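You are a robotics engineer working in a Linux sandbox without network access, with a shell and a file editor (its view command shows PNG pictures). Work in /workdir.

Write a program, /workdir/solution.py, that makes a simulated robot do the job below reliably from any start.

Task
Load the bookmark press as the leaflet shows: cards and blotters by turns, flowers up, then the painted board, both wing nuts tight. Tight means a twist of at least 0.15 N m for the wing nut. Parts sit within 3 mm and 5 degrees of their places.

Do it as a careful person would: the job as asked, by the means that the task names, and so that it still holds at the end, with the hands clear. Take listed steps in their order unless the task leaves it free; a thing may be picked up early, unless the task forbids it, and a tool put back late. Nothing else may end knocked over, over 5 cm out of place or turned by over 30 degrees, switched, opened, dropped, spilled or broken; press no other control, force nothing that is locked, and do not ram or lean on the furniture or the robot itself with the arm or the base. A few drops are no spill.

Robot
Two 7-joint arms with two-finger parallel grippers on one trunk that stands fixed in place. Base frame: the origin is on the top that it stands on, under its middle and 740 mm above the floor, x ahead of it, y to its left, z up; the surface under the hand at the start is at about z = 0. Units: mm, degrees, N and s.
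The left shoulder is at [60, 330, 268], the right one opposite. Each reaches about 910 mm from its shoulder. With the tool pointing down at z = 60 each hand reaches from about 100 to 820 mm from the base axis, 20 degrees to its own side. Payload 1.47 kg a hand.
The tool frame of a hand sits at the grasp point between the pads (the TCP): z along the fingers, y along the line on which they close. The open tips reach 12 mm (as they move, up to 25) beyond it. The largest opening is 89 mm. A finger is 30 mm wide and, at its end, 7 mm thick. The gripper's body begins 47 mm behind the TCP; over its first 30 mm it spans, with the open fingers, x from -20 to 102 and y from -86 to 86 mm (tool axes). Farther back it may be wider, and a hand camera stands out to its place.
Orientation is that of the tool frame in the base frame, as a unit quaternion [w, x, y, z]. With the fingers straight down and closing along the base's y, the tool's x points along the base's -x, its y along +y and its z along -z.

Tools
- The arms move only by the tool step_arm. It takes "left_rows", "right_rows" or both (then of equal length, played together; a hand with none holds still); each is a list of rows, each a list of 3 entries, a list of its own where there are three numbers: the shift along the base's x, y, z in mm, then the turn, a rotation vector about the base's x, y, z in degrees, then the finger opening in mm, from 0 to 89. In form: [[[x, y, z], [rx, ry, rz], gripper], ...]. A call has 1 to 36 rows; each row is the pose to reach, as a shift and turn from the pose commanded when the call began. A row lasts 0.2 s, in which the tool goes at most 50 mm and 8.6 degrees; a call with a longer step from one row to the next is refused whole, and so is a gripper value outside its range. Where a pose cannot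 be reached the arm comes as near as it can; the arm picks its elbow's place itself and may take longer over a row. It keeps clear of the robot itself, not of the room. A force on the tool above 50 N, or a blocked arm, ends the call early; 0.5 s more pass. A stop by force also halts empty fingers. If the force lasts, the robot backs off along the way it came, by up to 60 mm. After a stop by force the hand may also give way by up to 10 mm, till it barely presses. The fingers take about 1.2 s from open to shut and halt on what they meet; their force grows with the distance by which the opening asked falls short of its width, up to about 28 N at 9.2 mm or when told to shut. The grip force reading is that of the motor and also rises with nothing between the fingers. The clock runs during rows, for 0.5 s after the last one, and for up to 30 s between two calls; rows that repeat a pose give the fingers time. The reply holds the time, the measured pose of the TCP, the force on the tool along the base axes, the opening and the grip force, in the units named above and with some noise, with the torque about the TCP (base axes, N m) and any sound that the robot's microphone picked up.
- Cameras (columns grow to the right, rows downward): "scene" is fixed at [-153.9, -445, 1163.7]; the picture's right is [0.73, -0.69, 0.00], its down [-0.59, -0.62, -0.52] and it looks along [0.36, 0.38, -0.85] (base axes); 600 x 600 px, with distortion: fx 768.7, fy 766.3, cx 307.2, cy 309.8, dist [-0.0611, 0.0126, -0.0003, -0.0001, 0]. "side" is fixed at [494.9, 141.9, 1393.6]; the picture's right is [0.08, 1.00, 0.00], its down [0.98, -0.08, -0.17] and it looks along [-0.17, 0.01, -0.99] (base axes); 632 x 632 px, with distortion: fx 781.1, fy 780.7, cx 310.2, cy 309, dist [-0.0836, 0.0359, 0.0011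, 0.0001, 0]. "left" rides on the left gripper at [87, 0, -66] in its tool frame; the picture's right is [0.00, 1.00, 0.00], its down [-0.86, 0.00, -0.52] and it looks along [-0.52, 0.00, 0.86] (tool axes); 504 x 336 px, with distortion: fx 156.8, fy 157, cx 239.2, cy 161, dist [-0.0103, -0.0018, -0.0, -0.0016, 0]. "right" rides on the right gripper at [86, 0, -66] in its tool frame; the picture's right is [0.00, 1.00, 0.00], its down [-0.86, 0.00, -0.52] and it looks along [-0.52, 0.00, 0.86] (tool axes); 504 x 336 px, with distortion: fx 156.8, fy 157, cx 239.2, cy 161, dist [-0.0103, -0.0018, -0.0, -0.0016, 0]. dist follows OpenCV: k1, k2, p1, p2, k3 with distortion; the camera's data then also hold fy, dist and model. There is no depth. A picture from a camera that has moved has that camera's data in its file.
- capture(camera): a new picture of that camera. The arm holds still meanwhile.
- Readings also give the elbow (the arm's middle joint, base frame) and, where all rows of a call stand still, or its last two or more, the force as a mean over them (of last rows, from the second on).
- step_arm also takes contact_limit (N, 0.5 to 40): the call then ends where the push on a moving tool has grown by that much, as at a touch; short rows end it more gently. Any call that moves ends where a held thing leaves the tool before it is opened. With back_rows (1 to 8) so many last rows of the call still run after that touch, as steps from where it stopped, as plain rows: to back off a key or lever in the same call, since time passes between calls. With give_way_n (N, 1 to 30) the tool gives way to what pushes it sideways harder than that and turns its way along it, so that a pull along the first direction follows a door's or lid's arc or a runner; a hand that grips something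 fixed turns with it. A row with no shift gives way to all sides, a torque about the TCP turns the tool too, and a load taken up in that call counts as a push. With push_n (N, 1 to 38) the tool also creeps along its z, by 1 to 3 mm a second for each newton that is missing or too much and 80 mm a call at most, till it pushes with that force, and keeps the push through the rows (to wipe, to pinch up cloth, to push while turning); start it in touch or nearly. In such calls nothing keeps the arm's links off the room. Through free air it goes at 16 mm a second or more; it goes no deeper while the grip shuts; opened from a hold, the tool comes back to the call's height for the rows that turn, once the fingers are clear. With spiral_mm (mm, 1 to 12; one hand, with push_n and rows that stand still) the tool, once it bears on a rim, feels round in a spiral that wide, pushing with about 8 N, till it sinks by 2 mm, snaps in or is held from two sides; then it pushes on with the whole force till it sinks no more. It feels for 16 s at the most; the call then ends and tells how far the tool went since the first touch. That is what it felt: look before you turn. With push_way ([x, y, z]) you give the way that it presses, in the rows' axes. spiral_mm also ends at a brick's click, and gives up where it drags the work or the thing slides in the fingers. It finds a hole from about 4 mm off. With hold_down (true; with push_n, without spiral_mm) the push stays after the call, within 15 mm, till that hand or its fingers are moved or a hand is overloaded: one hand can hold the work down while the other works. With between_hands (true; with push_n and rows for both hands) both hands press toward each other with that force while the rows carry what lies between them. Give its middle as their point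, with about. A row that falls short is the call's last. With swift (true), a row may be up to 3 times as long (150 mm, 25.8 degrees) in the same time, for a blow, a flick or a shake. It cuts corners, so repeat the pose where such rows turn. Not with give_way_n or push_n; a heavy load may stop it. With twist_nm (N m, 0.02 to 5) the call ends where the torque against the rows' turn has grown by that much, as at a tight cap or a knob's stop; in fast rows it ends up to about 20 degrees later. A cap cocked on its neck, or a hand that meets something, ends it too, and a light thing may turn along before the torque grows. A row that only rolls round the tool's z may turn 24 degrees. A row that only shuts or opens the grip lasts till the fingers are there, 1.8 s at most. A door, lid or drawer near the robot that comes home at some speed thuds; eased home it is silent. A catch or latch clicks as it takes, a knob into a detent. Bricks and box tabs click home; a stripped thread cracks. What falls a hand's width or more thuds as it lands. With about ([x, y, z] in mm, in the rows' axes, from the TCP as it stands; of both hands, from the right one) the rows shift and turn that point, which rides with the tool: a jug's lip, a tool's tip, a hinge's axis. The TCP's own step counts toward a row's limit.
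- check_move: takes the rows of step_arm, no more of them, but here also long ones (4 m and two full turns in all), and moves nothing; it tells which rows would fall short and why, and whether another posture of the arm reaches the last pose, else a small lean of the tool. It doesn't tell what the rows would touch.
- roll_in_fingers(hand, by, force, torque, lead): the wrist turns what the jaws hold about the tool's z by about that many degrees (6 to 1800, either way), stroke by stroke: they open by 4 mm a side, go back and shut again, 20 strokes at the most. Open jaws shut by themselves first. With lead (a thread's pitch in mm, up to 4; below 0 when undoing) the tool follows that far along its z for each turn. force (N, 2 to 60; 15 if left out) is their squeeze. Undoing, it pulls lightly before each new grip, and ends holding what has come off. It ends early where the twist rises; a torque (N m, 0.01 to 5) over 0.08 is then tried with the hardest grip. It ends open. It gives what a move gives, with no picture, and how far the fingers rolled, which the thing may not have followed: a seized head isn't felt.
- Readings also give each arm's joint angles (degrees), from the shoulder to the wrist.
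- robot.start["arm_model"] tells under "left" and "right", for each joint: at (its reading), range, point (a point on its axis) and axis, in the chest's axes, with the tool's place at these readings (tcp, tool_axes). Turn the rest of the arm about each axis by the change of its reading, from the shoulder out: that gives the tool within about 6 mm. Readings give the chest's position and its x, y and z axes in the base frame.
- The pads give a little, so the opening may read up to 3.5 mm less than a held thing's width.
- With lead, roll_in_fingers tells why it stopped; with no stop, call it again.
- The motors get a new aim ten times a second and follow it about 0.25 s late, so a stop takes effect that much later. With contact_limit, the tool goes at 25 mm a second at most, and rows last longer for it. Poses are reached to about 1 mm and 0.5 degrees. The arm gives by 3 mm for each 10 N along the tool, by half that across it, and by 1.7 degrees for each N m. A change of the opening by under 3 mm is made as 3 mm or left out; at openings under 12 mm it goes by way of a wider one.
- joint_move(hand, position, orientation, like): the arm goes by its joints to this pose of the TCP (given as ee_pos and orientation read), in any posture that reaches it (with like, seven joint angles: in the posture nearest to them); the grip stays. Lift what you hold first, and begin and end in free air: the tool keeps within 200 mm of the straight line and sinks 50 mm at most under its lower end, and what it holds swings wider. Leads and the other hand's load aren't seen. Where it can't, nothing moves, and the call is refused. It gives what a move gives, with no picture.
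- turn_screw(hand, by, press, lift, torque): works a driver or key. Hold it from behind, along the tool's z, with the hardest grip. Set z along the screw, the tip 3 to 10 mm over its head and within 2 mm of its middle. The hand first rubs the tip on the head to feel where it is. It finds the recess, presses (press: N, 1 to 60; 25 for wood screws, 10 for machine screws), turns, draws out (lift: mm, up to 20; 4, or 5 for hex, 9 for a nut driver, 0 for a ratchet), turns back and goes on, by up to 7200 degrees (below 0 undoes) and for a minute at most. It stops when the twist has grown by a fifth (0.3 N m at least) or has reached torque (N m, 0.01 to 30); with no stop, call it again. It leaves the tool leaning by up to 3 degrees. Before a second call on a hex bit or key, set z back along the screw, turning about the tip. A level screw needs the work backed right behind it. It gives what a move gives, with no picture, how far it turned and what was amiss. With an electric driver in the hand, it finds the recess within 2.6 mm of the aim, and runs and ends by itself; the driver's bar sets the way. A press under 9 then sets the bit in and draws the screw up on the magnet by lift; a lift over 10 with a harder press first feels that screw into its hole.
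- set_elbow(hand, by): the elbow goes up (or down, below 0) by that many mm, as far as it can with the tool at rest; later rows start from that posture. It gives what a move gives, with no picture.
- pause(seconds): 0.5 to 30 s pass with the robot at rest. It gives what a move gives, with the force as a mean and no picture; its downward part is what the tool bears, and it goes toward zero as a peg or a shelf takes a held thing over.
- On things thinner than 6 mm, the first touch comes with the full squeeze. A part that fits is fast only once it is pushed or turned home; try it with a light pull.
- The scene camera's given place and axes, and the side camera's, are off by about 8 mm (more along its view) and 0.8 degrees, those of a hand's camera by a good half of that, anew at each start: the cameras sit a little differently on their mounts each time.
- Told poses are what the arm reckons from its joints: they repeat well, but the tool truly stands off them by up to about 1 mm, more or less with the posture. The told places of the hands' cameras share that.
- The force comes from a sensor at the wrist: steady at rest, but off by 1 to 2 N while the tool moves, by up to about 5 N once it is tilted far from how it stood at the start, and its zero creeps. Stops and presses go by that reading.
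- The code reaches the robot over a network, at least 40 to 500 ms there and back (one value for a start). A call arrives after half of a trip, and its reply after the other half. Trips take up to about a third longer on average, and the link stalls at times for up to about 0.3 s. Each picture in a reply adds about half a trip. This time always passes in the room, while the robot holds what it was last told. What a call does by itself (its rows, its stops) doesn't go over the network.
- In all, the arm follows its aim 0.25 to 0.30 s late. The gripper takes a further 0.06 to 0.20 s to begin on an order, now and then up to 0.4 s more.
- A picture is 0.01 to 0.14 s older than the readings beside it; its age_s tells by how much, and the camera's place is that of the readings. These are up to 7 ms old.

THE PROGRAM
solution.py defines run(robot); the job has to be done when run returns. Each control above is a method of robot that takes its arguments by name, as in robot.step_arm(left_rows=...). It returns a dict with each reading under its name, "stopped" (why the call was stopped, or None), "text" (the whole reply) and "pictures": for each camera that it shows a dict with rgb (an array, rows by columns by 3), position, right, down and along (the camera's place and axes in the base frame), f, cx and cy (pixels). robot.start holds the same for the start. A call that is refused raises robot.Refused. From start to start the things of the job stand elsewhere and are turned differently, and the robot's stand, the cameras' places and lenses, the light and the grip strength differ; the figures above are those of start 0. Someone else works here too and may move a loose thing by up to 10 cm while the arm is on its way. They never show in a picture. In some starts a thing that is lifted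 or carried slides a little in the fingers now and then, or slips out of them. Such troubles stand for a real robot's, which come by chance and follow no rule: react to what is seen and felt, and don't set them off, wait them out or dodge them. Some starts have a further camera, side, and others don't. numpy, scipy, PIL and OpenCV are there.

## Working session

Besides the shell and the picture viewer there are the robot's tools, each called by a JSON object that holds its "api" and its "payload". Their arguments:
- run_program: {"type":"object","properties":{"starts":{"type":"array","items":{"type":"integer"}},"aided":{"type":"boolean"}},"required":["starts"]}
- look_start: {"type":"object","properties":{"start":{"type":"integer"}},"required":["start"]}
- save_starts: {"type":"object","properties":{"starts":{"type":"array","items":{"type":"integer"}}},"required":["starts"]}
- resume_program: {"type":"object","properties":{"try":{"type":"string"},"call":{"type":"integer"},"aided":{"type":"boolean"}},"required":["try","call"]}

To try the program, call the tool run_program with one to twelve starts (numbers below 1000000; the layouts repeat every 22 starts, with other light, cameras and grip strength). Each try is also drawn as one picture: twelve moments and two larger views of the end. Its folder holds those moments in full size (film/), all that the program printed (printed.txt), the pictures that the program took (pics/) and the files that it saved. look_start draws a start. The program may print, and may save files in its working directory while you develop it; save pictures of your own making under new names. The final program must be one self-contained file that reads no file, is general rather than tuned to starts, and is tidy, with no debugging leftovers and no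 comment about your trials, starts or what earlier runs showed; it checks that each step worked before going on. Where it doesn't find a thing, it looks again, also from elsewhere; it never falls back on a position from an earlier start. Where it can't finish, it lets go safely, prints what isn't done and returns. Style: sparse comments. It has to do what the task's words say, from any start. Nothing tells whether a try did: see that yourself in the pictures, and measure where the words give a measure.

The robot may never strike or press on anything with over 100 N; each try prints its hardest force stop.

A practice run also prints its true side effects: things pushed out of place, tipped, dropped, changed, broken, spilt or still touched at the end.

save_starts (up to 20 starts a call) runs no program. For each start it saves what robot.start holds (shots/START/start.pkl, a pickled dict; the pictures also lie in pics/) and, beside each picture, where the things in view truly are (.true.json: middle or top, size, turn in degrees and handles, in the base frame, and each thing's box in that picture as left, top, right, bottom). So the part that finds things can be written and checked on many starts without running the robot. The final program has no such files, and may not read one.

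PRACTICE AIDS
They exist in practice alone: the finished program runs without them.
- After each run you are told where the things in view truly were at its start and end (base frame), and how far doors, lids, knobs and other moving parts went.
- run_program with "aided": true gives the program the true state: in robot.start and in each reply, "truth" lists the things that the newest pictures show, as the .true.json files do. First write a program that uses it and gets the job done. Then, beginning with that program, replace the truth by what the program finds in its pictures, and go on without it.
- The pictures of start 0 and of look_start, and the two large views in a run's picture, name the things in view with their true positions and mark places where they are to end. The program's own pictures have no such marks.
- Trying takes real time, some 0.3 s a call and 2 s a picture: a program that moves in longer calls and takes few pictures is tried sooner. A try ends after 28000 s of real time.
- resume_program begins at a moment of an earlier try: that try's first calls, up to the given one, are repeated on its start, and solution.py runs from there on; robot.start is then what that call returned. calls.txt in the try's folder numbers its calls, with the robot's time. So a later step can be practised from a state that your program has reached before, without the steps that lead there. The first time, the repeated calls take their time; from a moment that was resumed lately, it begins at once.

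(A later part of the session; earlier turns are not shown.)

```bash
cd /workdir && cat dev/src/e_room.py dev/src/f_arm.py
```

```text
# ---------------------------------------------------------------- the room

LEAFLET_HALF_WIDTH, LEAFLET_DEPTH, LEAFLET_HEIGHT = 210.0, 190.0, 270.0
WALL_GAP = 250.0
MAP_LOW, MAP_HIGH = (-60, -780), (720, 780)


class Room:
    """The table, and what the arms have to keep clear of. Until it is seen, the worst is assumed."""

    def __init__(self, start):
        shoulders = [np.add(start["arm_model"][side]["point"][0], start["chest position"]) for side in ("left", "right")]
        self.pillars = np.vstack([np.zeros(3)] + shoulders) * [1, 1, 0]
        self.wall = min(-640.0, start["right_ee_pos"][1] - 140)
        self.sides = (-390.0, 390.0)
        self.leaflet_foot, self.leaflet_middle, self.leaflet_half = 460.0, 0.0, 1000.0
        self.press = None
        self.points = cells(MAP_LOW, MAP_HIGH, 4)
        self.bare = np.zeros(self.points.shape[:2], bool)

    def learn(self, shots):
        seen = mosaic(shots, self.points)
        xs, ys = self.points[:, 0, 0], self.points[0, :, 1]
        top = seen[(xs > 0) & (xs < 400)][..., [TABLE, TRAY]].sum(-1).mean(0)
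        parts = ndimage.label(ndimage.grey_closing(top, 9) > 0.15)[0]
        self.sides = tuple(ys[parts == parts[np.abs(ys).argmin()]][[0, -1]])
        self.wall = min(self.wall, max(self.sides[0], -640) - WALL_GAP)

        paper = ndimage.uniform_filter(seen[..., GREY], (10, int(LEAFLET_HALF_WIDTH / 2)))
        step = (np.roll(paper, -5, 0) - np.roll(paper, 5, 0)) * ((xs > 400) & (xs < 630))[:, None]
        step *= (ys > self.sides[0] + 120) & (ys < self.sides[1] - 120)
        if step.max() > 0.4:
            self.leaflet_foot, self.leaflet_middle, _ = self.points[np.unravel_index(step.argmax(), step.shape)]
            self.leaflet_half = LEAFLET_HALF_WIDTH + 10
        self.bare = (seen[..., TABLE] > 0.6) & self.on_table(self.points)
        dbg('room', self.sides, self.wall, self.leaflet_foot, self.leaflet_middle, step.max())

    def on_table(self, points):
        x, y = points[..., 0], points[..., 1]
        beside_leaflet = np.abs(y - self.leaflet_middle) > self.leaflet_half
        return ((y > self.sides[0] + 10) & (y < self.sides[1] - 10) & (x > -20)
                & (x < self.leaflet_foot - 15 + beside_leaflet * (LEAFLET_DEPTH - 15))
                & (length(points[..., None, :2] - self.pillars[:, :2]).min(-1) > 72))

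    def free_radius(self, points, taken):
        """How far the bare table reaches round each point."""
        free = self.bare.copy()
        for pose, is_sheet in taken:
            free &= sheet_distance(pose, self.points) > 0 if is_sheet else length(self.points[..., :2] - pose[:2]) > 24
        radius = 4 * ndimage.distance_transform_edt(free).astype(np.float32)
        return sample(radius, ((points[..., :2] - MAP_LOW) / 4)[..., ::-1])

    def clearance(self, points):
        x, y, z = np.moveaxis(points, -1, 0)
        leaflet = np.maximum.reduce([0.85 * (self.leaflet_foot - 10 - x) + 0.52 * z, z - LEAFLET_HEIGHT,
                                     np.abs(y - self.leaflet_middle) - self.leaflet_half])
        post, *columns = self.pillars
        return np.minimum.reduce([leaflet, self.leaflet_foot + LEAFLET_DEPTH - 20 - x, y - self.wall,
                                  segment_distance(points, post, post + 120 * UP) - 42,
                                  segment_distance(points, post + [-30, 0, 140], post + [-200, 0, 750]) - 35]
                                 + [segment_distance(points, foot + 52 * UP, foot + 268 * UP) - 77 for foot in columns])

    def press_clearance(self, points):
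        z = points[..., 2]
        return np.minimum(np.maximum(sheet_distance(self.press, points), z - self.press[2]),
                          np.maximum(bolt_distance(self.press, points) - 19, z - BOLT_TOP - 10))


# ---------------------------------------------------------------- the arms

# x, y, z and radius in the hand's frame
WRIST = [[0, 0, 108, 54], [-92, 0, 75, 25], [0, 0, 175, 45], [0, 0, 247, 50]]
WIDE_HAND = np.vstack([WRIST, grid([0], [-55, 0, 55], [0], [20]), grid([0], [-58, 58], [65], [24])])
NARROW_HAND = np.vstack([WRIST, grid([-8, 8], [-19, 19], [-17], [11]), grid([0], [-26, 26], [12], [20]),
                         grid([0], [-44, 44], [55], [24])])
SHEET_HAND = np.vstack([WIDE_HAND, grid([-80, 80], [0], [-15], [34])])
JOINT_RESERVE = np.array([5, 3, 5, 1, 5, 5, 10])
OTHER_ARM_RADIUS = 125.0
CRUISE, SHEET_CRUISE = 105.0, 85.0
WIDE_OPEN, NUT_OPEN = 89.0, 46.0
REST = {"left": offset(330, 600, 330, -135), "right": offset(385, -515, 330, 150)}


class Linkage:
    """Kinematics of one arm, for many joint sets at once."""

    def __init__(self, model, chest):
        self.at = np.array(model["at"], float)
        self.low, self.high = np.array(model["range"], float).T
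        self.axis = unit(np.array(model["axis"], float))
        self.point = np.array(list(model["point"]) + [model["tcp"]], float) + chest
        self.hand = np.array(model["tool_axes"], float).T @ DOWNWARD
        self.shoulder = self.point[0]
        self.cross = np.array([np.cross(np.eye(3), a) for a in self.axis])

    def forward(self, joints):
        """Places of the joints and the TCP, axes of the joints, axes of the hand."""
        angle = np.radians(joints - self.at)[:, :, None, None]
        own = np.eye(3) + np.sin(angle) * self.cross + (1 - np.cos(angle)) * (self.cross @ self.cross)
        frame = np.eye(3)
        places, axes = [np.tile(self.shoulder, (len(joints), 1))], []
        for k in range(7):
            frame = frame @ own[:, k]
            axes.append(frame @ self.axis[k])
            places.append(places[-1] + frame @ (self.point[k + 1] - self.point[k]))
        return np.stack(places, 1), np.stack(axes, 1), frame @ self.hand

    def follow(self, joints, poses, rounds):
        """Moves the joints by the least amount to the poses."""
        goal = axes_of(poses)
        for _ in range(rounds):
            places, axes, hand = self.forward(joints)
            error = np.hstack([(poses[:, :3] - places[:, 7]) / 300, np.cross(hand, goal, axis=1).sum(2) / 2])
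            jacobian = np.concatenate([np.cross(axes, places[:, 7:] - places[:, :7]) / 300, axes], 2)
            normal = jacobian.swapaxes(1, 2) @ jacobian + 1e-3 * np.eye(6)
            step = np.degrees(jacobian @ np.linalg.solve(normal, error[:, :, None]))[:, :, 0]
            joints = joints + step / np.maximum(1, np.abs(step).max(1, keepdims=True) / 25)
        return joints

    def natural(self, poses):
        """Joints for the poses with the elbow up."""
        azimuth = bearing(poses[:, :3] + 200 * axes_of(poses)[:, :, 2] - self.shoulder)
        joints = np.tile([0.0, -15, 0, 130, 0, 65, 0], (len(poses), 1))
        joints[:, 0] = azimuth * np.sign(self.axis[0, 2])
        joints[:, 6] = wrap(poses[:, 3] - azimuth - 180) * -np.sign(self.axis[0, 2])
        joints = self.follow(joints, poses, 8)
        joints[:, 6] = wrap(joints[:, 6])
        return joints


def between(poses, step, turn=7.5):
    """The poses along straight lines through the given ones, without the first."""
    parts = []
    for a, b in zip(poses, poses[1:]):
        count = np.ceil(max(length(b[:3] - a[:3]) / step, length(b[3:] - a[3:]) / turn))
        parts.extend(np.linspace(a, b, int(count) + 1)[1:])
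    return np.array(parts or poses[-1:])


def rows_for(start, poses, gap):
    turns = Rotation.from_matrix(axes_of(poses) @ axes_of(start).T).as_rotvec(degrees=True)
    turns -= 360 * unit(turns) * (np.abs(poses[:, 3:4] - start[3] - turns[:, 2:]) > 180)
    return [[shift, turn, float(gap)] for shift, turn in zip((poses - start)[:, :3].tolist(), turns.tolist())]


class Arm:
    def __init__(self, robot, side, room):
        self.robot, self.side, self.room = robot, side, room
        self.sign = 1 if side == "left" else -1
        self.links = Linkage(robot.start["arm_model"][side], robot.start["chest position"])
        self.rest = REST[side]
        self.rest_joints = self.links.natural(self.rest[None])[0]
        self.resting_line = self.links.forward(self.rest_joints[None])[0][0, [0, 2, 4, 6, 7]]
        self.other = None
        self.sag, self.idle_twist = np.zeros(3), 0.0
        self.mount, self.gains, self.calibrated = np.zeros(6), np.ones(3, np.float32), False
        self.asked_gap, self.load, self.held = WIDE_OPEN, None, None
        self.note(robot.start)

    def note(self, reply):
        w, x, y, z = reply[self.side + "_orientation"]
        self.pose = pose_of(np.array(reply[self.side + "_ee_pos"], float),
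                            Rotation.from_quat([x, y, z, w]).as_matrix() @ DOWNWARD)
        self.aim = self.pose
        self.joints = np.array(reply[self.side + "_joint angles"], float)
        self.gap = reply[self.side + "_finger_gap"]
        self.force, self.moment = np.array(reply[self.side + "_ft_force"]), np.array(reply[self.side + "_moment"])

    def play(self, rows, **options):
        """One call of step_arm. Rows count from the commanded pose, so that is kept track of as the aim."""
        shift, turn, _ = rows[-1]
        aim = pose_of(self.aim[:3] + shift, Rotation.from_rotvec(turn, degrees=True).as_matrix() @ axes_of(self.aim))
        reply = self.robot.step_arm(**{self.side + "_rows": rows}, **options)
        self.note(reply)
        miss = relative(aim, self.pose)
        if not reply["stopped"] and "push_n" in options:
            self.aim = np.r_[aim[:2], self.pose[2] - 0.4 * self.force[2], aim[3:]]
        elif not reply["stopped"] and length(miss) < 2.5:
            self.aim = compose(aim, 0.2 * miss * np.repeat([any(shift), length(turn) > 1e-6], 3))
        dbg(' ', self.side[0], reply['time_s'], self.pose, self.gap, reply[self.side + '_ft_force'], self.moment[2], options or '', (reply['stopped'] or '').replace('the force on the tool changed by as much as was asked', 'touch').split('; the comm')[0], [k for k in reply if 'reach' in k or 'sound' in k or 'heard' in k] or '')
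        return reply["stopped"]

    def unwrapped(self, pose):
        return np.r_[pose[:3], self.aim[3] + wrap(pose[3] - self.aim[3]), pose[4:]]

    def run(self, poses, **options):
        """Plays the poses, one a row; tells why it was stopped, if it was."""
        start = self.aim
        for part in np.array_split(poses, np.ceil(len(poses) / 23)):
            stopped = self.play(rows_for(start, part, self.asked_gap), **options)
            if stopped:
                return stopped
            start = part[-1]
        return None

    def follow(self, poses):
        stopped = self.run(poses)
        miss = relative(poses[-1], self.pose)
        if stopped or length(miss[:3]) > 8 or length(miss[3:]) > 4:
            raise Trouble(f"the {self.side} hand did not arrive ({stopped or 'out of reach'})")

    def move(self, pose, step=45):
        self.follow(between([self.aim, self.unwrapped(pose)], step))

    def rise(self, by, step=45):
        self.move(self.aim + offset(z=by), step)

    def feel(self, pose, step, limit=3):
        """Goes straight to the pose; tells whether it touched something on the way."""
        return bool(self.run(between([self.aim, self.unwrapped(pose)], step), contact_limit=limit))

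    def sink(self, z, step=2.0, limit=3):
        return self.feel(np.r_[self.aim[:2], z, self.aim[3:]], step, limit)

    def stay(self, rows, **options):
        self.run(np.tile(self.aim, (rows, 1)), **options)

    def grip(self, gap):
        if gap != self.asked_gap or abs(gap - self.gap) > 3:
            self.asked_gap = gap
            self.stay(1)

    def shoot(self):
        picture = self.robot.capture(camera=self.side)["pictures"][self.side]
        dbg('shot', keep(picture, self))
        return Shot(picture, self.gains, self.mount, self.pose, self.gap, self.room.pillars)

    @property
    def shape(self):
        return SHEET_HAND if self.load in THICKNESS else NARROW_HAND if self.asked_gap < 55 else WIDE_HAND

    def margins(self, poses, shape):
        """How far, in about mm, the arm stays from obstacles and from where it would halt; and its joints."""
        joints = self.links.natural(poses)
        places, _, hand = self.links.forward(joints)
        elbow, wrist = places[:, 3:4], places[:, 4:5]
        centres = np.concatenate([wrist, (wrist + elbow) / 2, to_world(poses, shape[:, :3])], 1)
        radii = np.r_[55, 55, shape[:, 3]]
        clear = self.room.clearance(centres)
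        if self.room.press is not None:
            at_work = (sheet_distance(self.room.press, poses[:, None, :3]) < 0) | (shape is SHEET_HAND)
            clear = np.minimum(clear, self.room.press_clearance(centres) + 1000 * at_work)
        line = self.other.resting_line
        apart = segment_distance(centres[:, :, None], line[:-1], line[1:]).min(2) - OTHER_ARM_RADIUS
        slack = np.minimum(joints - self.links.low, self.links.high - joints) - JOINT_RESERVE
        missed = (length(places[:, 7] - poses[:, :3]) > 3) | (np.abs(hand - axes_of(poses)).max((1, 2)) > 0.03)
        own = np.minimum.reduce([(apart - radii).min(1), (slack * [1, 1, 1, 6, 1, 1, 1]).min(1),
                                 joints[:, 3] - 35, 2 * joints[:, 5] + 10])
        return (clear - radii).min(1), own - 1000 * missed, joints

    def strain(self, poses, shape=WIDE_HAND):
        """A cost for each pose that grows near obstacles, and is infinite where the arm can't go."""
        room, own, _ = self.margins(poses.reshape(-1, 6), shape)
        strain = np.exp(-np.clip(np.minimum(room, own), -20, 100) / 12)
        return np.where((room > 0) & (own > -15), strain, np.inf).reshape(poses.shape[:-1])

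    def can_follow(self, path):
        path = path + (self.unwrapped(path[0]) - path[0])
        checked = path[np.abs(path[:, 3] - self.aim[3]) < 320]
        rows = rows_for(self.aim, checked[::-(len(checked) // 36 + 1)][::-1], self.asked_gap)
        return f"{self.side} hand would fall short" not in self.robot.check_move(**{self.side + "_rows": rows})

    def route(self, goal, above, insist=False):
        """Poses that lead to just above the goal, from where it can be reached; or None."""
        ways = []
        cruise = SHEET_CRUISE if self.load in THICKNESS else CRUISE
        near = self.unwrapped(goal)
        for end in (near, near - offset(yaw=360 * np.sign(near[3] - self.aim[3]))):
            first, last = (p + offset(z=max(0, cruise - p[2])) for p in (self.aim, backed(end, above)))
            out, back = (offset(350, *p[1:4]) for p in (first, last))
            for vias in ([], [out], [back], [out, back]):
                path = between([self.aim, first, *vias, last, backed(end, above)], 45)
                room, own, joints = self.margins(np.vstack([self.pose, path]), self.shape)
                wrist = np.unwrap(np.r_[self.joints[6], joints[:, 6]], period=360)
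                if insist or room.min() > min(0, room[0]) - 10:
                    cost = 5 * np.exp(-np.maximum(-30, own) / 15).sum() + 5 * np.exp(-room / 8).sum()
                    ways.append((cost + len(path) + 300 * (abs(wrist[-1]) > 180), np.vstack([path, end])))
        paths = [path for _, path in sorted(ways, key=lambda way: way[0])]
        for path in paths:
            if self.can_follow(path):
                return path[:-1]
        dbg('no route', self.side, goal, len(paths), self.joints)
        return paths[0][:-1] if insist else None

    def approach(self, goals, costs=0, above=0):
        """Goes to, or to just above, the cheapest of the goals that it can reach; tells which."""
        self.other.park()
        way = length(goals[:, :3] - self.pose[:3]) / 1500 + np.abs(wrap(goals[:, 3] - self.pose[3])) / 600
        costs = costs + way + self.strain(goals, self.shape)
        for _ in range(3 * np.isfinite(costs).any()):
            k, path = self.cheapest_route(goals, costs.copy(), above)
            if path is not None:
                self.follow(path)
                if self.mend_posture():
                    return k
            self.unwind()
        raise Trouble(f"the {self.side} hand finds no way there")

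    def cheapest_route(self, goals, costs, above):
        for _ in range(min(8, np.isfinite(costs).sum())):
            k = costs.argmin()
            path = self.route(goals[k], above)
            if path is not None:
                return k, path
            costs += 2 * (length(relative(goals[k], goals)) < 25)
            costs[k] = np.inf
        return None, None

    def mend_posture(self):
        """Raises the elbow; tells whether the joints of an upright hand are then as planned."""
        _, own, planned = self.margins(self.pose[None], WIDE_HAND)
        now, best = self.links.forward(np.vstack([self.joints, planned]))[0][:, 3, 2]
        dbg('  elbow', self.joints, best - now)
        if best - now > 8 and own[0] > 10:
            with suppress(self.robot.Refused):
                self.note(self.robot.set_elbow(hand=self.side, by=float(best - now)))
                dbg('  raised', self.joints, self.pose)
        return length(self.pose[4:]) > 10 or np.abs(self.joints - planned).max() < 90

    def unwind(self):
        """Brings the joints back to their usual posture, high over the middle of the table."""
        pose = offset(345, 45 * self.sign, 330, 135 * self.sign)
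        self.run(self.route(pose, 0, insist=True))
        dbg('unwind', self.side, self.joints)
        if length(self.pose[:3] - pose[:3]) < 50:
            self.set_joints(self.links.natural(pose[None])[0])

    def set_joints(self, joints):
        change = np.abs(joints - self.joints).max()
        stages = np.linspace(self.joints, joints, int(change / 50 + 0.5) + 1)[1:]
        for stage in stages:
            places, _, hand = self.links.forward(stage[None])
            x, y, z, w = Rotation.from_matrix(hand[0] @ DOWNWARD).as_quat().tolist()
            with suppress(self.robot.Refused):
                self.note(self.robot.joint_move(hand=self.side, position=places[0, 7].tolist(),
                                                orientation=[w, x, y, z], like=stage.tolist()))
            dbg('  joints', stage, self.joints)

    def park(self):
        if length(relative(self.rest, self.pose)) > 15:
            if abs(self.joints[4]) > 100:
                self.unwind()
            self.run(self.route(self.rest, 0, insist=True))
            if abs(self.joints[4]) < 60 and length(self.pose[:3] - self.rest[:3]) < 50:
                self.set_joints(self.rest_joints)

    def views(self, points, count, heights, pitches=(0,), yaw=None, turning=0.0):
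        """Pictures of the points from different sides, near the yaw if one is given."""
        self.grip(WIDE_OPEN)
        middle = points.mean(0)
        span = np.arange(-150, 151, 25) if np.ptp(points, axis=0).max() > 100 else np.arange(-90, 91, 18)
        x, y, z, turn, pitch = grid(span, span, heights, np.arange(0, 360, 20), pitches).T
        hands = offset(middle[0] + x, middle[1] + y, z, turn + (yaw or 0), pitch)
        hands[:, :2] -= (axes_of(hands) @ LENS)[:, :2]
        eyes = to_world(hands, LENS[None])
        local = to_local(hands, points)
        ahead, aside, up = np.moveaxis(local - LENS, -1, 0)
        unseen = (ahead < 0.17 * up) | (np.abs(aside) > 0.6 * ahead - up) | hidden_by_hand(local, self.gap)
        for pillar in self.room.pillars:
            unseen |= segment_distance(pillar[:2], eyes[..., :2], points[:, :2]) < 62
        press = self.room.press
        if press is not None and middle[2] < press[2] - 8:
            for share in np.array([0.4, 1]) * (press[2] - middle[2]) / (np.mean(heights) + LENS[2] - middle[2]):
                unseen |= sheet_distance(press, points + share * (eyes - points)) < 0
        sight = unit(eyes[:, 0] - middle)
        costs = 8 * unseen.mean(1) + length(eyes - points).mean(1) / 150 + 3 * (1 - sight[:, 2])
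        if yaw is not None:
            costs += np.abs(wrap(turn)) / 50
        if press is not None:
            costs[(z < 75 + pitch) & (sheet_distance(press, hands[:, :3]) < 60)] = np.inf
        order = np.argsort(costs)[:2500]
        order = order[np.isfinite(self.strain(hands[order]))][:900]
        hands, sight, unseen, costs = hands[order], sight[order], unseen[order], costs[order]
        shots = []
        for _ in range(count):
            k = self.approach(hands, costs)
            shots.append(self.shoot())
            costs += 1.5 * np.exp(-(length(sight - sight[k]) / 0.45) ** 2) + 12 * (unseen & unseen[k]).mean(1)
            costs += turning * np.exp(-(wrap(hands[:, 3] - hands[k, 3]) / 60) ** 2)
        return shots
```

```bash
cd /workdir && cat dev/src/g_job.py
```

```text
# ---------------------------------------------------------------- the job

SHEET_OPEN, SHEET_GRIP, SHEET_HOLD = 66.0, 51.0, 2 * HALF_WIDTH
TIP_DEPTH = {"base": 12.0, "card": 9.0, "daisy": 8.0, "fern": 8.0, "board": 9.0}
# grasps in a sheet's frame: both ways round, from its middle toward the camera's end, the last one leaning
GRASPS = compose(offset(yaw=[[0], [180]]), offset(np.r_[-4:-75:-10, -74], pitch=[0] * 8 + [-20])).reshape(-1, 6)
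GRASP_COSTS = length(GRASPS[:, :2]) / 60 - GRASPS[:, 4] / 25
SURVEY = ((330, 480, 235), (340, 250, 235), (310, 20, 235), (190, 30, 170))
WING_GRIP_HEIGHT = 34.0
STEEPEST_PITCH, LOWEST_PITCH = 65.0, -29.0
TIGHT, TIGHT_ENOUGH = 0.28, 0.2


class Job:
    def __init__(self, robot):
        self.room = Room(robot.start)
        self.refused = robot.Refused
        self.arms = left, right = [Arm(robot, side, self.room) for side in ("left", "right")]
        left.other, right.other = right, left
        self.layers, self.layers_wanted = 0, 0
        self.sheets, self.nuts, self.press_shots = {}, [], []
        self.surveys, self.stale, self.setbacks = 0, True, 0
        self.origin, self.stray = None, None
        self.started = set()
        self.random = np.random.default_rng(0)

    def steps(self):
        yield "finding the press and making room for the hands", self.ready_press
        yield "taking the painted board off the blotters", self.clear_blotters
        for number in range(1, len(STACK)):
            yield f"layer {number} ({STACK[number]})", partial(self.load_layer, number)
        for name, end in (("first", -1), ("second", 1)):
            yield f"the {name} wing nut", partial(self.fasten, end)

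    def persist(self, step, tries=12):
        for self.setbacks in range(tries):
            try:
                self.let_go()
                if self.stale:
                    self.survey()
                return step()
            except (Trouble, self.refused) as trouble:
                dbg('TROUBLE', trouble)
                if self.setbacks == tries - 1:
                    raise
                print(f"Looking again: {trouble}.")
                self.stale = True

    def whim(self, *shape):
        """Random costs that grow with each setback, so that a failed choice isn't made again and again."""
        return 0.5 * min(self.setbacks, 6) * self.random.random(shape)

    def let_go(self):
        """Puts down whatever a hand still holds."""
        for arm in self.arms:
            if arm.load:
                arm.stay(3)
            if arm.load and self.holds(arm):
                if arm.load == "nut":
                    arm.approach(self.nut_spots(arm, np.arange(0, 360, 45)) + offset(z=70))
                    arm.sink(20)
                else:
                    self.set_aside(arm, back=True)
            if arm.load or arm.asked_gap < NUT_OPEN:
                self.release(arm, max(NUT_OPEN, arm.gap + 18))

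    @staticmethod
    def holds(arm):
        return arm.gap > arm.asked_gap + 1.5

    def release(self, arm, gap):
        if arm.load:
            self.stray = arm.load, offset(*arm.pose[:2], 25, arm.pose[3])
        arm.load = None
        arm.grip(min(gap, WIDE_OPEN))
        arm.rise(30, 15)

    # ------------------------------------------------------------ finding things

    def survey(self):
        """Looks over the whole table, each time from other places."""
        shots = []
        for arm in sorted(self.arms, key=lambda arm: -length(arm.pose[:3] - arm.rest[:3])):
            arm.park()
            arm.grip(WIDE_OPEN)
            own = []
            for x, y, z in SURVEY:
                shifts = self.random.uniform(-1, 1, (12, 6)) * [25, 25, 15, 12, 5, 0]
                arm.approach(offset(x, arm.sign * y, z, arm.sign * -95, 22) + shifts, np.arange(12) / 20)
                own.append(arm.shoot())
            if not self.surveys:
                arm.gains[:] = colour_gains(own[1:])
            shots += own
        self.surveys += 1
        self.room.learn(shots)
        spotted = {kind: [pose for pose in spot_sheets(shots, kind, top, MAP_LOW, MAP_HIGH, 7) if self.room.on_table(pose)]
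                   for kind, top in (("base", 14), ("card", 22), ("daisy", 20), ("fern", 20), ("board", 28))}
        uncovered = self.find_press(spotted[STACK[self.layers]])
        self.sheets = {kind: [pose for pose in spotted[kind] if sheet_distance(self.room.press, pose[None, :3]) > -15]
                       for kind in STACK[self.layers + 1:]}
        if self.stray and self.stray[0] in self.sheets:
            kind, place = self.stray
            self.sheets[kind].sort(key=lambda pose: length(pose[:2] - place[:2]))
            self.sheets[kind] = self.sheets[kind] + [place] if uncovered else [self.room.press + offset(z=8)]
        self.nuts = self.nut_places(shots + self.press_shots)
        self.stale = not uncovered
        dbg('survey', uncovered, {k: [p[[0, 1, 3]].round().tolist() for p in v] for k, v in self.sheets.items()})

    def nut_places(self, shots):
        """Where loose nuts may lie, the likeliest first."""
        press = self.room.press
        points = cells(MAP_LOW, MAP_HIGH, 2, 7)
        points[..., 2] += press[2] * (sheet_distance(press, points) < 0)
        allowed = self.room.on_table(points) & (bolt_distance(press, points) > 10)
        for end in self.started:
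            allowed &= length((points - to_world(press, [[end * HOLE_X, 0, 0]]))[..., :2]) > 24
        for pose in sum(self.sheets.values(), [press] * (self.layers < len(STACK) - 1)):
            allowed &= sheet_distance(pose, points) > 8
        return spot_nuts(shots, points, allowed, 8)

    def handiest(self, place):
        """The arm with more freedom above the place."""
        around = offset(*place[:2], 80, np.arange(0, 360, 30))
        return min(self.arms, key=lambda arm: np.minimum(arm.strain(around), 1.5).sum()
                   + length(place[:2] - arm.links.shoulder[:2]) / 100 + 2 * self.whim())

    def find_press(self, candidates):
        """Tells whether the press shows as it should; if not, it counts as covered where it was last seen."""
        known = self.room.press
        if known is not None:
            candidates = [known] + [pose for pose in candidates if 40 < length(pose[:2] - known[:2]) < 130]
        for pose in candidates[:5]:
            self.room.press = pose if known is None else offset(*pose[:3], known[3] + wrap(pose[3] - known[3], 180))
            with suppress(Trouble):
                self.measure_press(self.handiest(pose))
                return True
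        self.room.press = known
        if known is None or not self.stray:
            raise Trouble("the press is not to be seen")
        return False

    def measure_press(self, arm, count=2, yaw=None):
        """Measures the press as this arm sees it and counts its layers. The first time, also the camera's mount."""
        for _ in range(3):
            guess = self.room.press
            points = to_world(guess, WHOLE_SHEET)
            if arm.calibrated:
                shots = arm.views(points, count, (110, 130, 150), yaw=yaw, turning=1.5 * (yaw is None))
            else:
                shots = arm.views(points, 3, (190,), (0, 20), turning=1.5) + arm.views(points, 4, (75,), turning=1.5)
            for layers in range(self.layers_wanted, self.layers - 1, -1):
                press = fit_press(shots, layers, guess, not arm.calibrated)
                if press is not None:
                    break
            else:
                break
            dbg('press', arm.side, layers, press, '' if arm.calibrated else arm.mount, truth(arm, 'base'))
            self.room.press, self.layers, self.press_shots = press, layers, shots
            if length(relative(guess, press)) < 20:
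                arm.calibrated = True
                return press
        raise Trouble("the press is not as it should be")

    # ------------------------------------------------------------ sheets

    @staticmethod
    def sheet_grasps(kind, sheet):
        """The ways to take a sheet by its long edges."""
        sheet = sheet - offset(roll=sheet[..., 5] * (np.abs(sheet[..., 5]) < 6))
        reach = tip_reach(SHEET_HOLD)
        grasps = compose(sheet[..., None, :], GRASPS + offset(z=reach - TIP_DEPTH[kind]))
        tips = to_world(grasps, grid([-PAD_HALF, PAD_HALF], [-HALF_WIDTH, HALF_WIDTH], [-reach]))
        return grasps + offset(z=np.maximum(0, 0.5 - tips[..., 2].min(-1)))

    def grasp_strains(self, arm, kind, sheet):
        return arm.strain(self.sheet_grasps(kind, sheet), SHEET_HAND)

    def plan_pick(self, kind, sheet, target=None):
        """The better arm to take a sheet, perhaps to a target, and its cost of each grasp; or None."""
        plans = []
        for arm in self.arms:
            costs = GRASP_COSTS + self.whim(len(GRASPS)) / 3
            if target is not None:
                costs += np.tile(self.grasp_strains(arm, kind, target).reshape(2, -1).min(0), 2)
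            least = (costs + self.grasp_strains(arm, kind, sheet)).min()
            plans.append((least + length(sheet[:2] - arm.links.shoulder[:2]) / 1000 + self.whim(), arm, costs))
        least, arm, costs = min(plans, key=lambda plan: plan[0])
        return (arm, costs) if np.isfinite(least) else None

    def close_in(self, arm, costs, kind, sheet):
        """Measures a sheet from two sides and goes above it; returns its pose and the grasp if it is still there."""
        for attempt in range(4):
            yaw = sheet[3] + GRASPS[(costs + self.grasp_strains(arm, kind, sheet)).argmin(), 3]
            shots = arm.views(to_world(sheet, WHOLE_SHEET), 2, (110, 130, 150), yaw=yaw)
            before, sheet = sheet, sheet_near(shots, kind, sheet, self.room.press)
            if sheet is None:
                raise Trouble(f"the {kind} is not where it was")
            dbg('sheet', sheet, truth(arm, kind, sheet))
            if sheet[2] < THICKNESS[kind] + 2:
                sheet[4:] = 0
            grasps = self.sheet_grasps(kind, sheet)
            prints = to_world(grasps, grid(np.arange(-18, 19, 3), [-41, -34, 34, 41], [-17]))
            blocked = mosaic(shots, prints)[..., [WOOD, YELLOW, PINK]].sum(-1).mean(-1) * (THICKNESS[kind] < 5)
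            arm.asked_gap = SHEET_OPEN
            grasp = grasps[arm.approach(grasps, costs + np.minimum(10 * blocked, 1.5), above=45)]
            dbg('grasp', relative(sheet, grasp), blocked)
            again, fit = fit_sheet([arm.shoot()], kind, sheet, FLAT, kind == "base")
            if fit > FAIR_FIT and length(relative(sheet, again)) < 4 or attempt and length(sheet[:3] - before[:3]) < 4:
                return sheet, grasp
        raise Trouble(f"the {kind} does not lie still")

    def pick_sheet(self, kind, sheet, plan=None):
        """Lifts a sheet; returns the arm that holds it."""
        plan = plan or self.plan_pick(kind, sheet)
        if plan is None:
            raise Trouble(f"the {kind} is out of reach")
        arm, costs = plan
        for _ in range(5):
            sheet, grasp = self.close_in(arm, costs, kind, sheet)
            escape = self.way_from_press(sheet)
            if abs(sheet[5]) > 35 and escape.any():
                sheet = self.drag_sheet(arm, sheet, escape)
                continue
            free_side = self.pinch_sheet(arm, sheet, grasp)
            arm.load, arm.held = kind, relative(arm.pose, sheet)
            if abs(arm.held[3]) > 90:
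                arm.held = compose(arm.held, offset(yaw=180))
            arm.held *= [1, 0, 1, 0, 1, 0]
            if abs(arm.gap - SHEET_HOLD) < 2:
                arm.run(between([arm.aim, arm.aim + offset(z=25)], 10))
                if self.holds(arm):
                    self.origin = None if self.stale else sheet
                    return arm
                free_side *= 0
            self.release(arm, SHEET_OPEN)
            if free_side.any() and sheet_distance(self.room.press, sheet[None, :3]) > 0:
                sheet = self.drag_sheet(arm, sheet, escape if escape.any() else 12 * free_side)
        raise Trouble(f"the {kind} does not stay in the fingers")

    def way_from_press(self, sheet):
        """The shift that makes room for a finger between the press and a sheet that lies along its side."""
        press = self.room.press
        x, y, _ = to_local(press, to_world(sheet, grid([-20, 20], [-HALF_WIDTH, HALF_WIDTH], [0]))).T
        side = np.sign(y.mean())
        beside = abs(y.mean()) > 12 and abs(x.mean()) < HALF_LENGTH + 20
        return beside * max(0, HALF_WIDTH + 20 - (side * y).min()) * heading(press[3] + 90 * side)

    @staticmethod
    def drag_sheet(arm, sheet, shift):
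        """Slides a sheet along under the finger tips; returns about where it then lies."""
        arm.grip(14)
        arm.approach(offset(*sheet[:3] + 10 * unit(shift) + tip_reach(14) * UP, sheet[3] + np.arange(0, 360, 90)),
                     np.array([0, 1, 0, 1]), above=30)
        arm.sink(tip_reach(14), 3)
        arm.stay(3, push_n=5)
        arm.run(between([arm.aim, arm.aim + offset(*shift)], 3), push_n=5)
        arm.rise(40, 20)
        return offset(*sheet[:3] + shift, sheet[3])

    @staticmethod
    def pinch_sheet(arm, sheet, grasp):
        """Shuts the fingers on a sheet's edges, pressing them down meanwhile if they rest on something.
        Returns the direction away from the finger that bore more."""
        flat = sheet[2] < 7
        arm.move(compose(grasp, offset(z=22)), 20)
        idle, touch = arm.moment, arm.moment
        if arm.feel(grasp + offset(z=2 * flat), 4, 4) or flat:
            arm.stay(6, push_n=5)
            touch, arm.asked_gap = arm.moment, SHEET_GRIP
            arm.stay(6, push_n=8)
        else:
            arm.grip(SHEET_GRIP)
        return np.sign((idle - touch) @ heading(grasp[3])) * heading(grasp[3] + 90)

    def sheet_in_hand(self, arm, freedom):
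        """Measures the held sheet's pose in the hand's frame."""
        kind = arm.load
        if not self.holds(arm):
            raise Trouble(f"the {kind} slipped out")
        shot = arm.shoot()
        for shift in offset([0, 0, 0, 12, -12], pitch=[0, 12, -12, 0, 0]):
            guess = compose(arm.pose, arm.held * [1, 0, 1, 0, 1, 0] + shift)
            pose, fit = fit_outline([shot], kind, guess, freedom)
            if fit > FAIR_FIT:
                dbg('held', relative(arm.pose, pose), round(fit, 2))
                return relative(arm.pose, pose)
        raise Trouble(f"the {kind} is askew in the fingers")

    def taken(self):
        sheets = sum(self.sheets.values(), [self.room.press])
        return [(pose, True) for pose in sheets if pose is not None] + [(place, False) for place in self.nuts[:3]]

    def sheet_spots(self, kind, near):
        """Free places on the table for a sheet, and their costs."""
        x, y, yaw = grid(np.arange(100, 600, 20), np.arange(-620, 601, 20), np.arange(0, 180, 15)).T
        spots = offset(x + near[0] % 20, y + near[1] % 20, THICKNESS[kind], yaw + near[3])
        room = self.room.free_radius(to_world(spots, grid(np.arange(-80, 81, 20), [0], [0])), self.taken()).min(1)
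        costs = length(spots[:, :2] - near[:2]) / 300 + 3 * np.exp((45 - room) / 15)
        if self.room.press is not None:
            costs += 3 * np.exp(-sheet_distance(self.room.press, spots[:, :3]) / 100)
        order = np.argsort(costs)
        order = order[room[order] > 42][:900]
        if not len(order):
            raise Trouble(f"there is no free place for the {kind}")
        return spots[order], costs[order]

    def set_aside(self, arm, rate=lambda spots: 0, back=False):
        """Lays the held sheet on the table, or back where it lay; returns where."""
        kind, origin, self.origin = arm.load, self.origin, None
        back &= origin is not None
        spots, costs = (origin[None], 0) if back else self.sheet_spots(kind, compose(arm.pose, arm.held))
        costs = np.tile(costs + rate(spots), 2)
        spots = np.vstack([spots, compose(spots, offset(yaw=180))])
        hands = compose(spots, inverse(arm.held))
        k = arm.approach(hands, costs + 3 * (GRASP_COSTS + self.grasp_strains(arm, kind, spots)).min(-1), above=25)
        if not self.holds(arm):
            raise Trouble(f"the {kind} slipped out")
        arm.sink(hands[k, 2] - 2, 3)
        self.release(arm, SHEET_OPEN)
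        self.stray = None
        return spots[k]

    @staticmethod
    def bolt_strains(arm, press, end):
        """Hand poses on a bolt, each with the strain of a clockwise half turn from there."""
        x, y, _ = np.moveaxis(to_world(press, [[end * HOLE_X, 0, 0]]), -1, 0)
        hands = offset(x, y, BOLT_TOP + WING_GRIP_HEIGHT - 8, np.arange(0, 360, 30))
        strain = arm.strain(hands, NARROW_HAND)
        wrist = arm.links.natural(hands.reshape(-1, 6))[:, 6].reshape(strain.shape)
        midway = np.abs(np.roll(wrist, 3, -1))
        return hands, np.max([np.roll(strain, k, -1) for k in range(7)], 0) + np.where(midway < 75, midway / 1000, np.inf)

    def press_strain(self, presses):
        ways = presses[..., None, :] + offset(z=30, yaw=[0, 180])
        laying = sum(arm.strain(ways, SHEET_HAND).min(-1) for arm in self.arms)
        return laying + sum(np.min([self.bolt_strains(arm, presses, end)[1].min(-1) for arm in self.arms], 0)
                            for end in (-1, 1))

    def ready_press(self):
        """Shifts the press, by as little as will do, if it stands too near the robot or the leaflet."""
        def rate(spots):
            far = (length(spots[:, :2] - press[:2]) > 46) | (np.abs(wrap(spots[:, 3] - press[3], 180)) > 20)
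            return 3 * self.press_strain(spots) + 3 * far

        press = self.room.press
        dbg('press strain', self.press_strain(press))
        if self.press_strain(press) > 0.8:
            arm = self.pick_sheet("base", press)
            self.room.bare |= sheet_distance(press, self.room.points) < 8
            self.room.press = None
            arm.calibrated = arm.other.calibrated = False
            self.room.press = self.set_aside(arm, rate)
        for arm in self.arms:
            if not arm.calibrated:
                self.measure_press(arm)

    def loose(self, kind):
        if not self.sheets[kind]:
            raise Trouble(f"no {kind} is to be seen")
        if self.setbacks > 1 and not self.stale:
            self.sheets[kind].insert(0, self.sheets[kind].pop(self.setbacks % min(3, len(self.sheets[kind]))))
        return self.sheets[kind][0]

    def clear_blotters(self):
        board = self.loose("board")
        blotters = self.sheets["daisy"][:1] + self.sheets["fern"][:1]
        apart = len(blotters) == 2 and min(sheet_distance(b, to_world(board, PLAIN_PARTS)).min() for b in blotters) > 30
        if self.stale or not apart and self.room.free_radius(to_world(board, grid([-80, 80], [-42, 42], [0])), []).min() == 0:
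            arm = self.pick_sheet("board", board)
            self.sheets["board"] = [self.set_aside(arm)]
            shots = arm.views(to_world(board, PLAIN_PARTS), 1, (200,), (20,))
            for kind in ("daisy", "fern"):
                self.sheets[kind] = spot_sheets(shots, kind, 20, board[:2] - 330, board[:2] + 330, 1) or self.sheets[kind]

    def load_layer(self, number):
        self.layers_wanted, kind = number, STACK[number]
        if self.layers == number:
            return
        sheet = self.loose(kind)
        target = self.room.press + offset(z=15)
        plan = self.plan_pick(kind, sheet, target)
        if plan is None:
            giver = self.pick_sheet(kind, sheet)
            plan = giver.other, GRASP_COSTS
            sheet = self.set_aside(giver, lambda spots: 3 * self.grasp_strains(giver.other, kind, spots)[:, 0])
        arm, costs = plan
        press = self.sight_press(arm)
        wrists = arm.links.natural(np.vstack([press, self.sheet_grasps(kind, sheet)]))[:, 6]
        self.pick_sheet(kind, sheet, (arm, costs + np.abs(wrists[1:] - wrists[0]) / 300))
        self.sheets[kind].pop(0)
        self.thread_sheet(arm, press)
        self.measure_press(arm, yaw=arm.pose[3])
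        if self.layers < number:
            raise Trouble(f"the {kind} is not on the stack")
        self.stray = None

    def sight_press(self, arm):
        """Measures the press from as near as the camera sees a held sheet, so that the errors of both cancel."""
        flips, lookout = offset(yaw=[0, 180]), offset(-4, 0, 20)
        hands = compose(self.room.press + flips, lookout)
        costs = (arm.strain(hands, SHEET_HAND) + np.minimum(arm.strain(hands + offset(z=70)), 2)
                 + np.abs(arm.links.natural(hands)[:, 6]) / 300 + self.whim(2) / 3)
        flip = flips[costs.argmin()]
        if self.stale:
            return self.room.press + flip
        press = self.measure_press(arm, yaw=hands[costs.argmin(), 3]) + flip
        hand = compose(press, lookout)
        arm.approach(hand[None], above=80 - hand[2])
        arm.sink(hand[2], 5)
        seen, fit = fit_outline([arm.shoot()], STACK[self.layers], press, KNOWN, True)
        dbg('sight', relative(press, seen), fit)
        return offset(*seen[:2], press[2], seen[3]) if fit > FAIR_FIT else press

    def thread_sheet(self, arm, press):
        """Brings both holes of the held sheet over the bolts and lets it down on the stack."""
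        kind = arm.load
        thickness = THICKNESS[kind]
        over = offset(*press[:2], BOLT_TOP + thickness, press[3])
        arm.approach(compose(over, inverse(arm.held))[None], above=15)
        for attempt in range(9):
            arm.held = self.sheet_in_hand(arm, PINCHED)
            trial = over + self.random.normal(0, [0.5, 0.5, 0, 0.25, 0, 0]) * np.sqrt(attempt)
            hand = compose(trial, inverse(arm.held))
            arm.move(hand + offset(z=9), 10)
            tips = to_world(hand, grid([-PAD_HALF, PAD_HALF], [0], [-tip_reach(SHEET_HOLD)]))[:, 2].min()
            lowest = hand[2] - min(tips, BOLT_TOP) + press[2] + 1.5
            arm.sink(max(lowest, hand[2] - 7), 1.5)
            sheet = compose(arm.pose, self.sheet_in_hand(arm, TIPPED))
            dbg('threaded', attempt, relative(over, sheet), truth(arm, kind, sheet), truth(arm, 'base'))
            if to_world(sheet, grid([-HOLE_X, HOLE_X], [0], [-thickness]))[:, 2].max() < BOLT_TOP - 4.5:
                arm.sink(lowest, 4, 5)
                return self.release(arm, SHEET_OPEN)
            arm.move(hand + offset(z=18), 5)
        raise Trouble(f"the {kind} does not go over the bolts")
```

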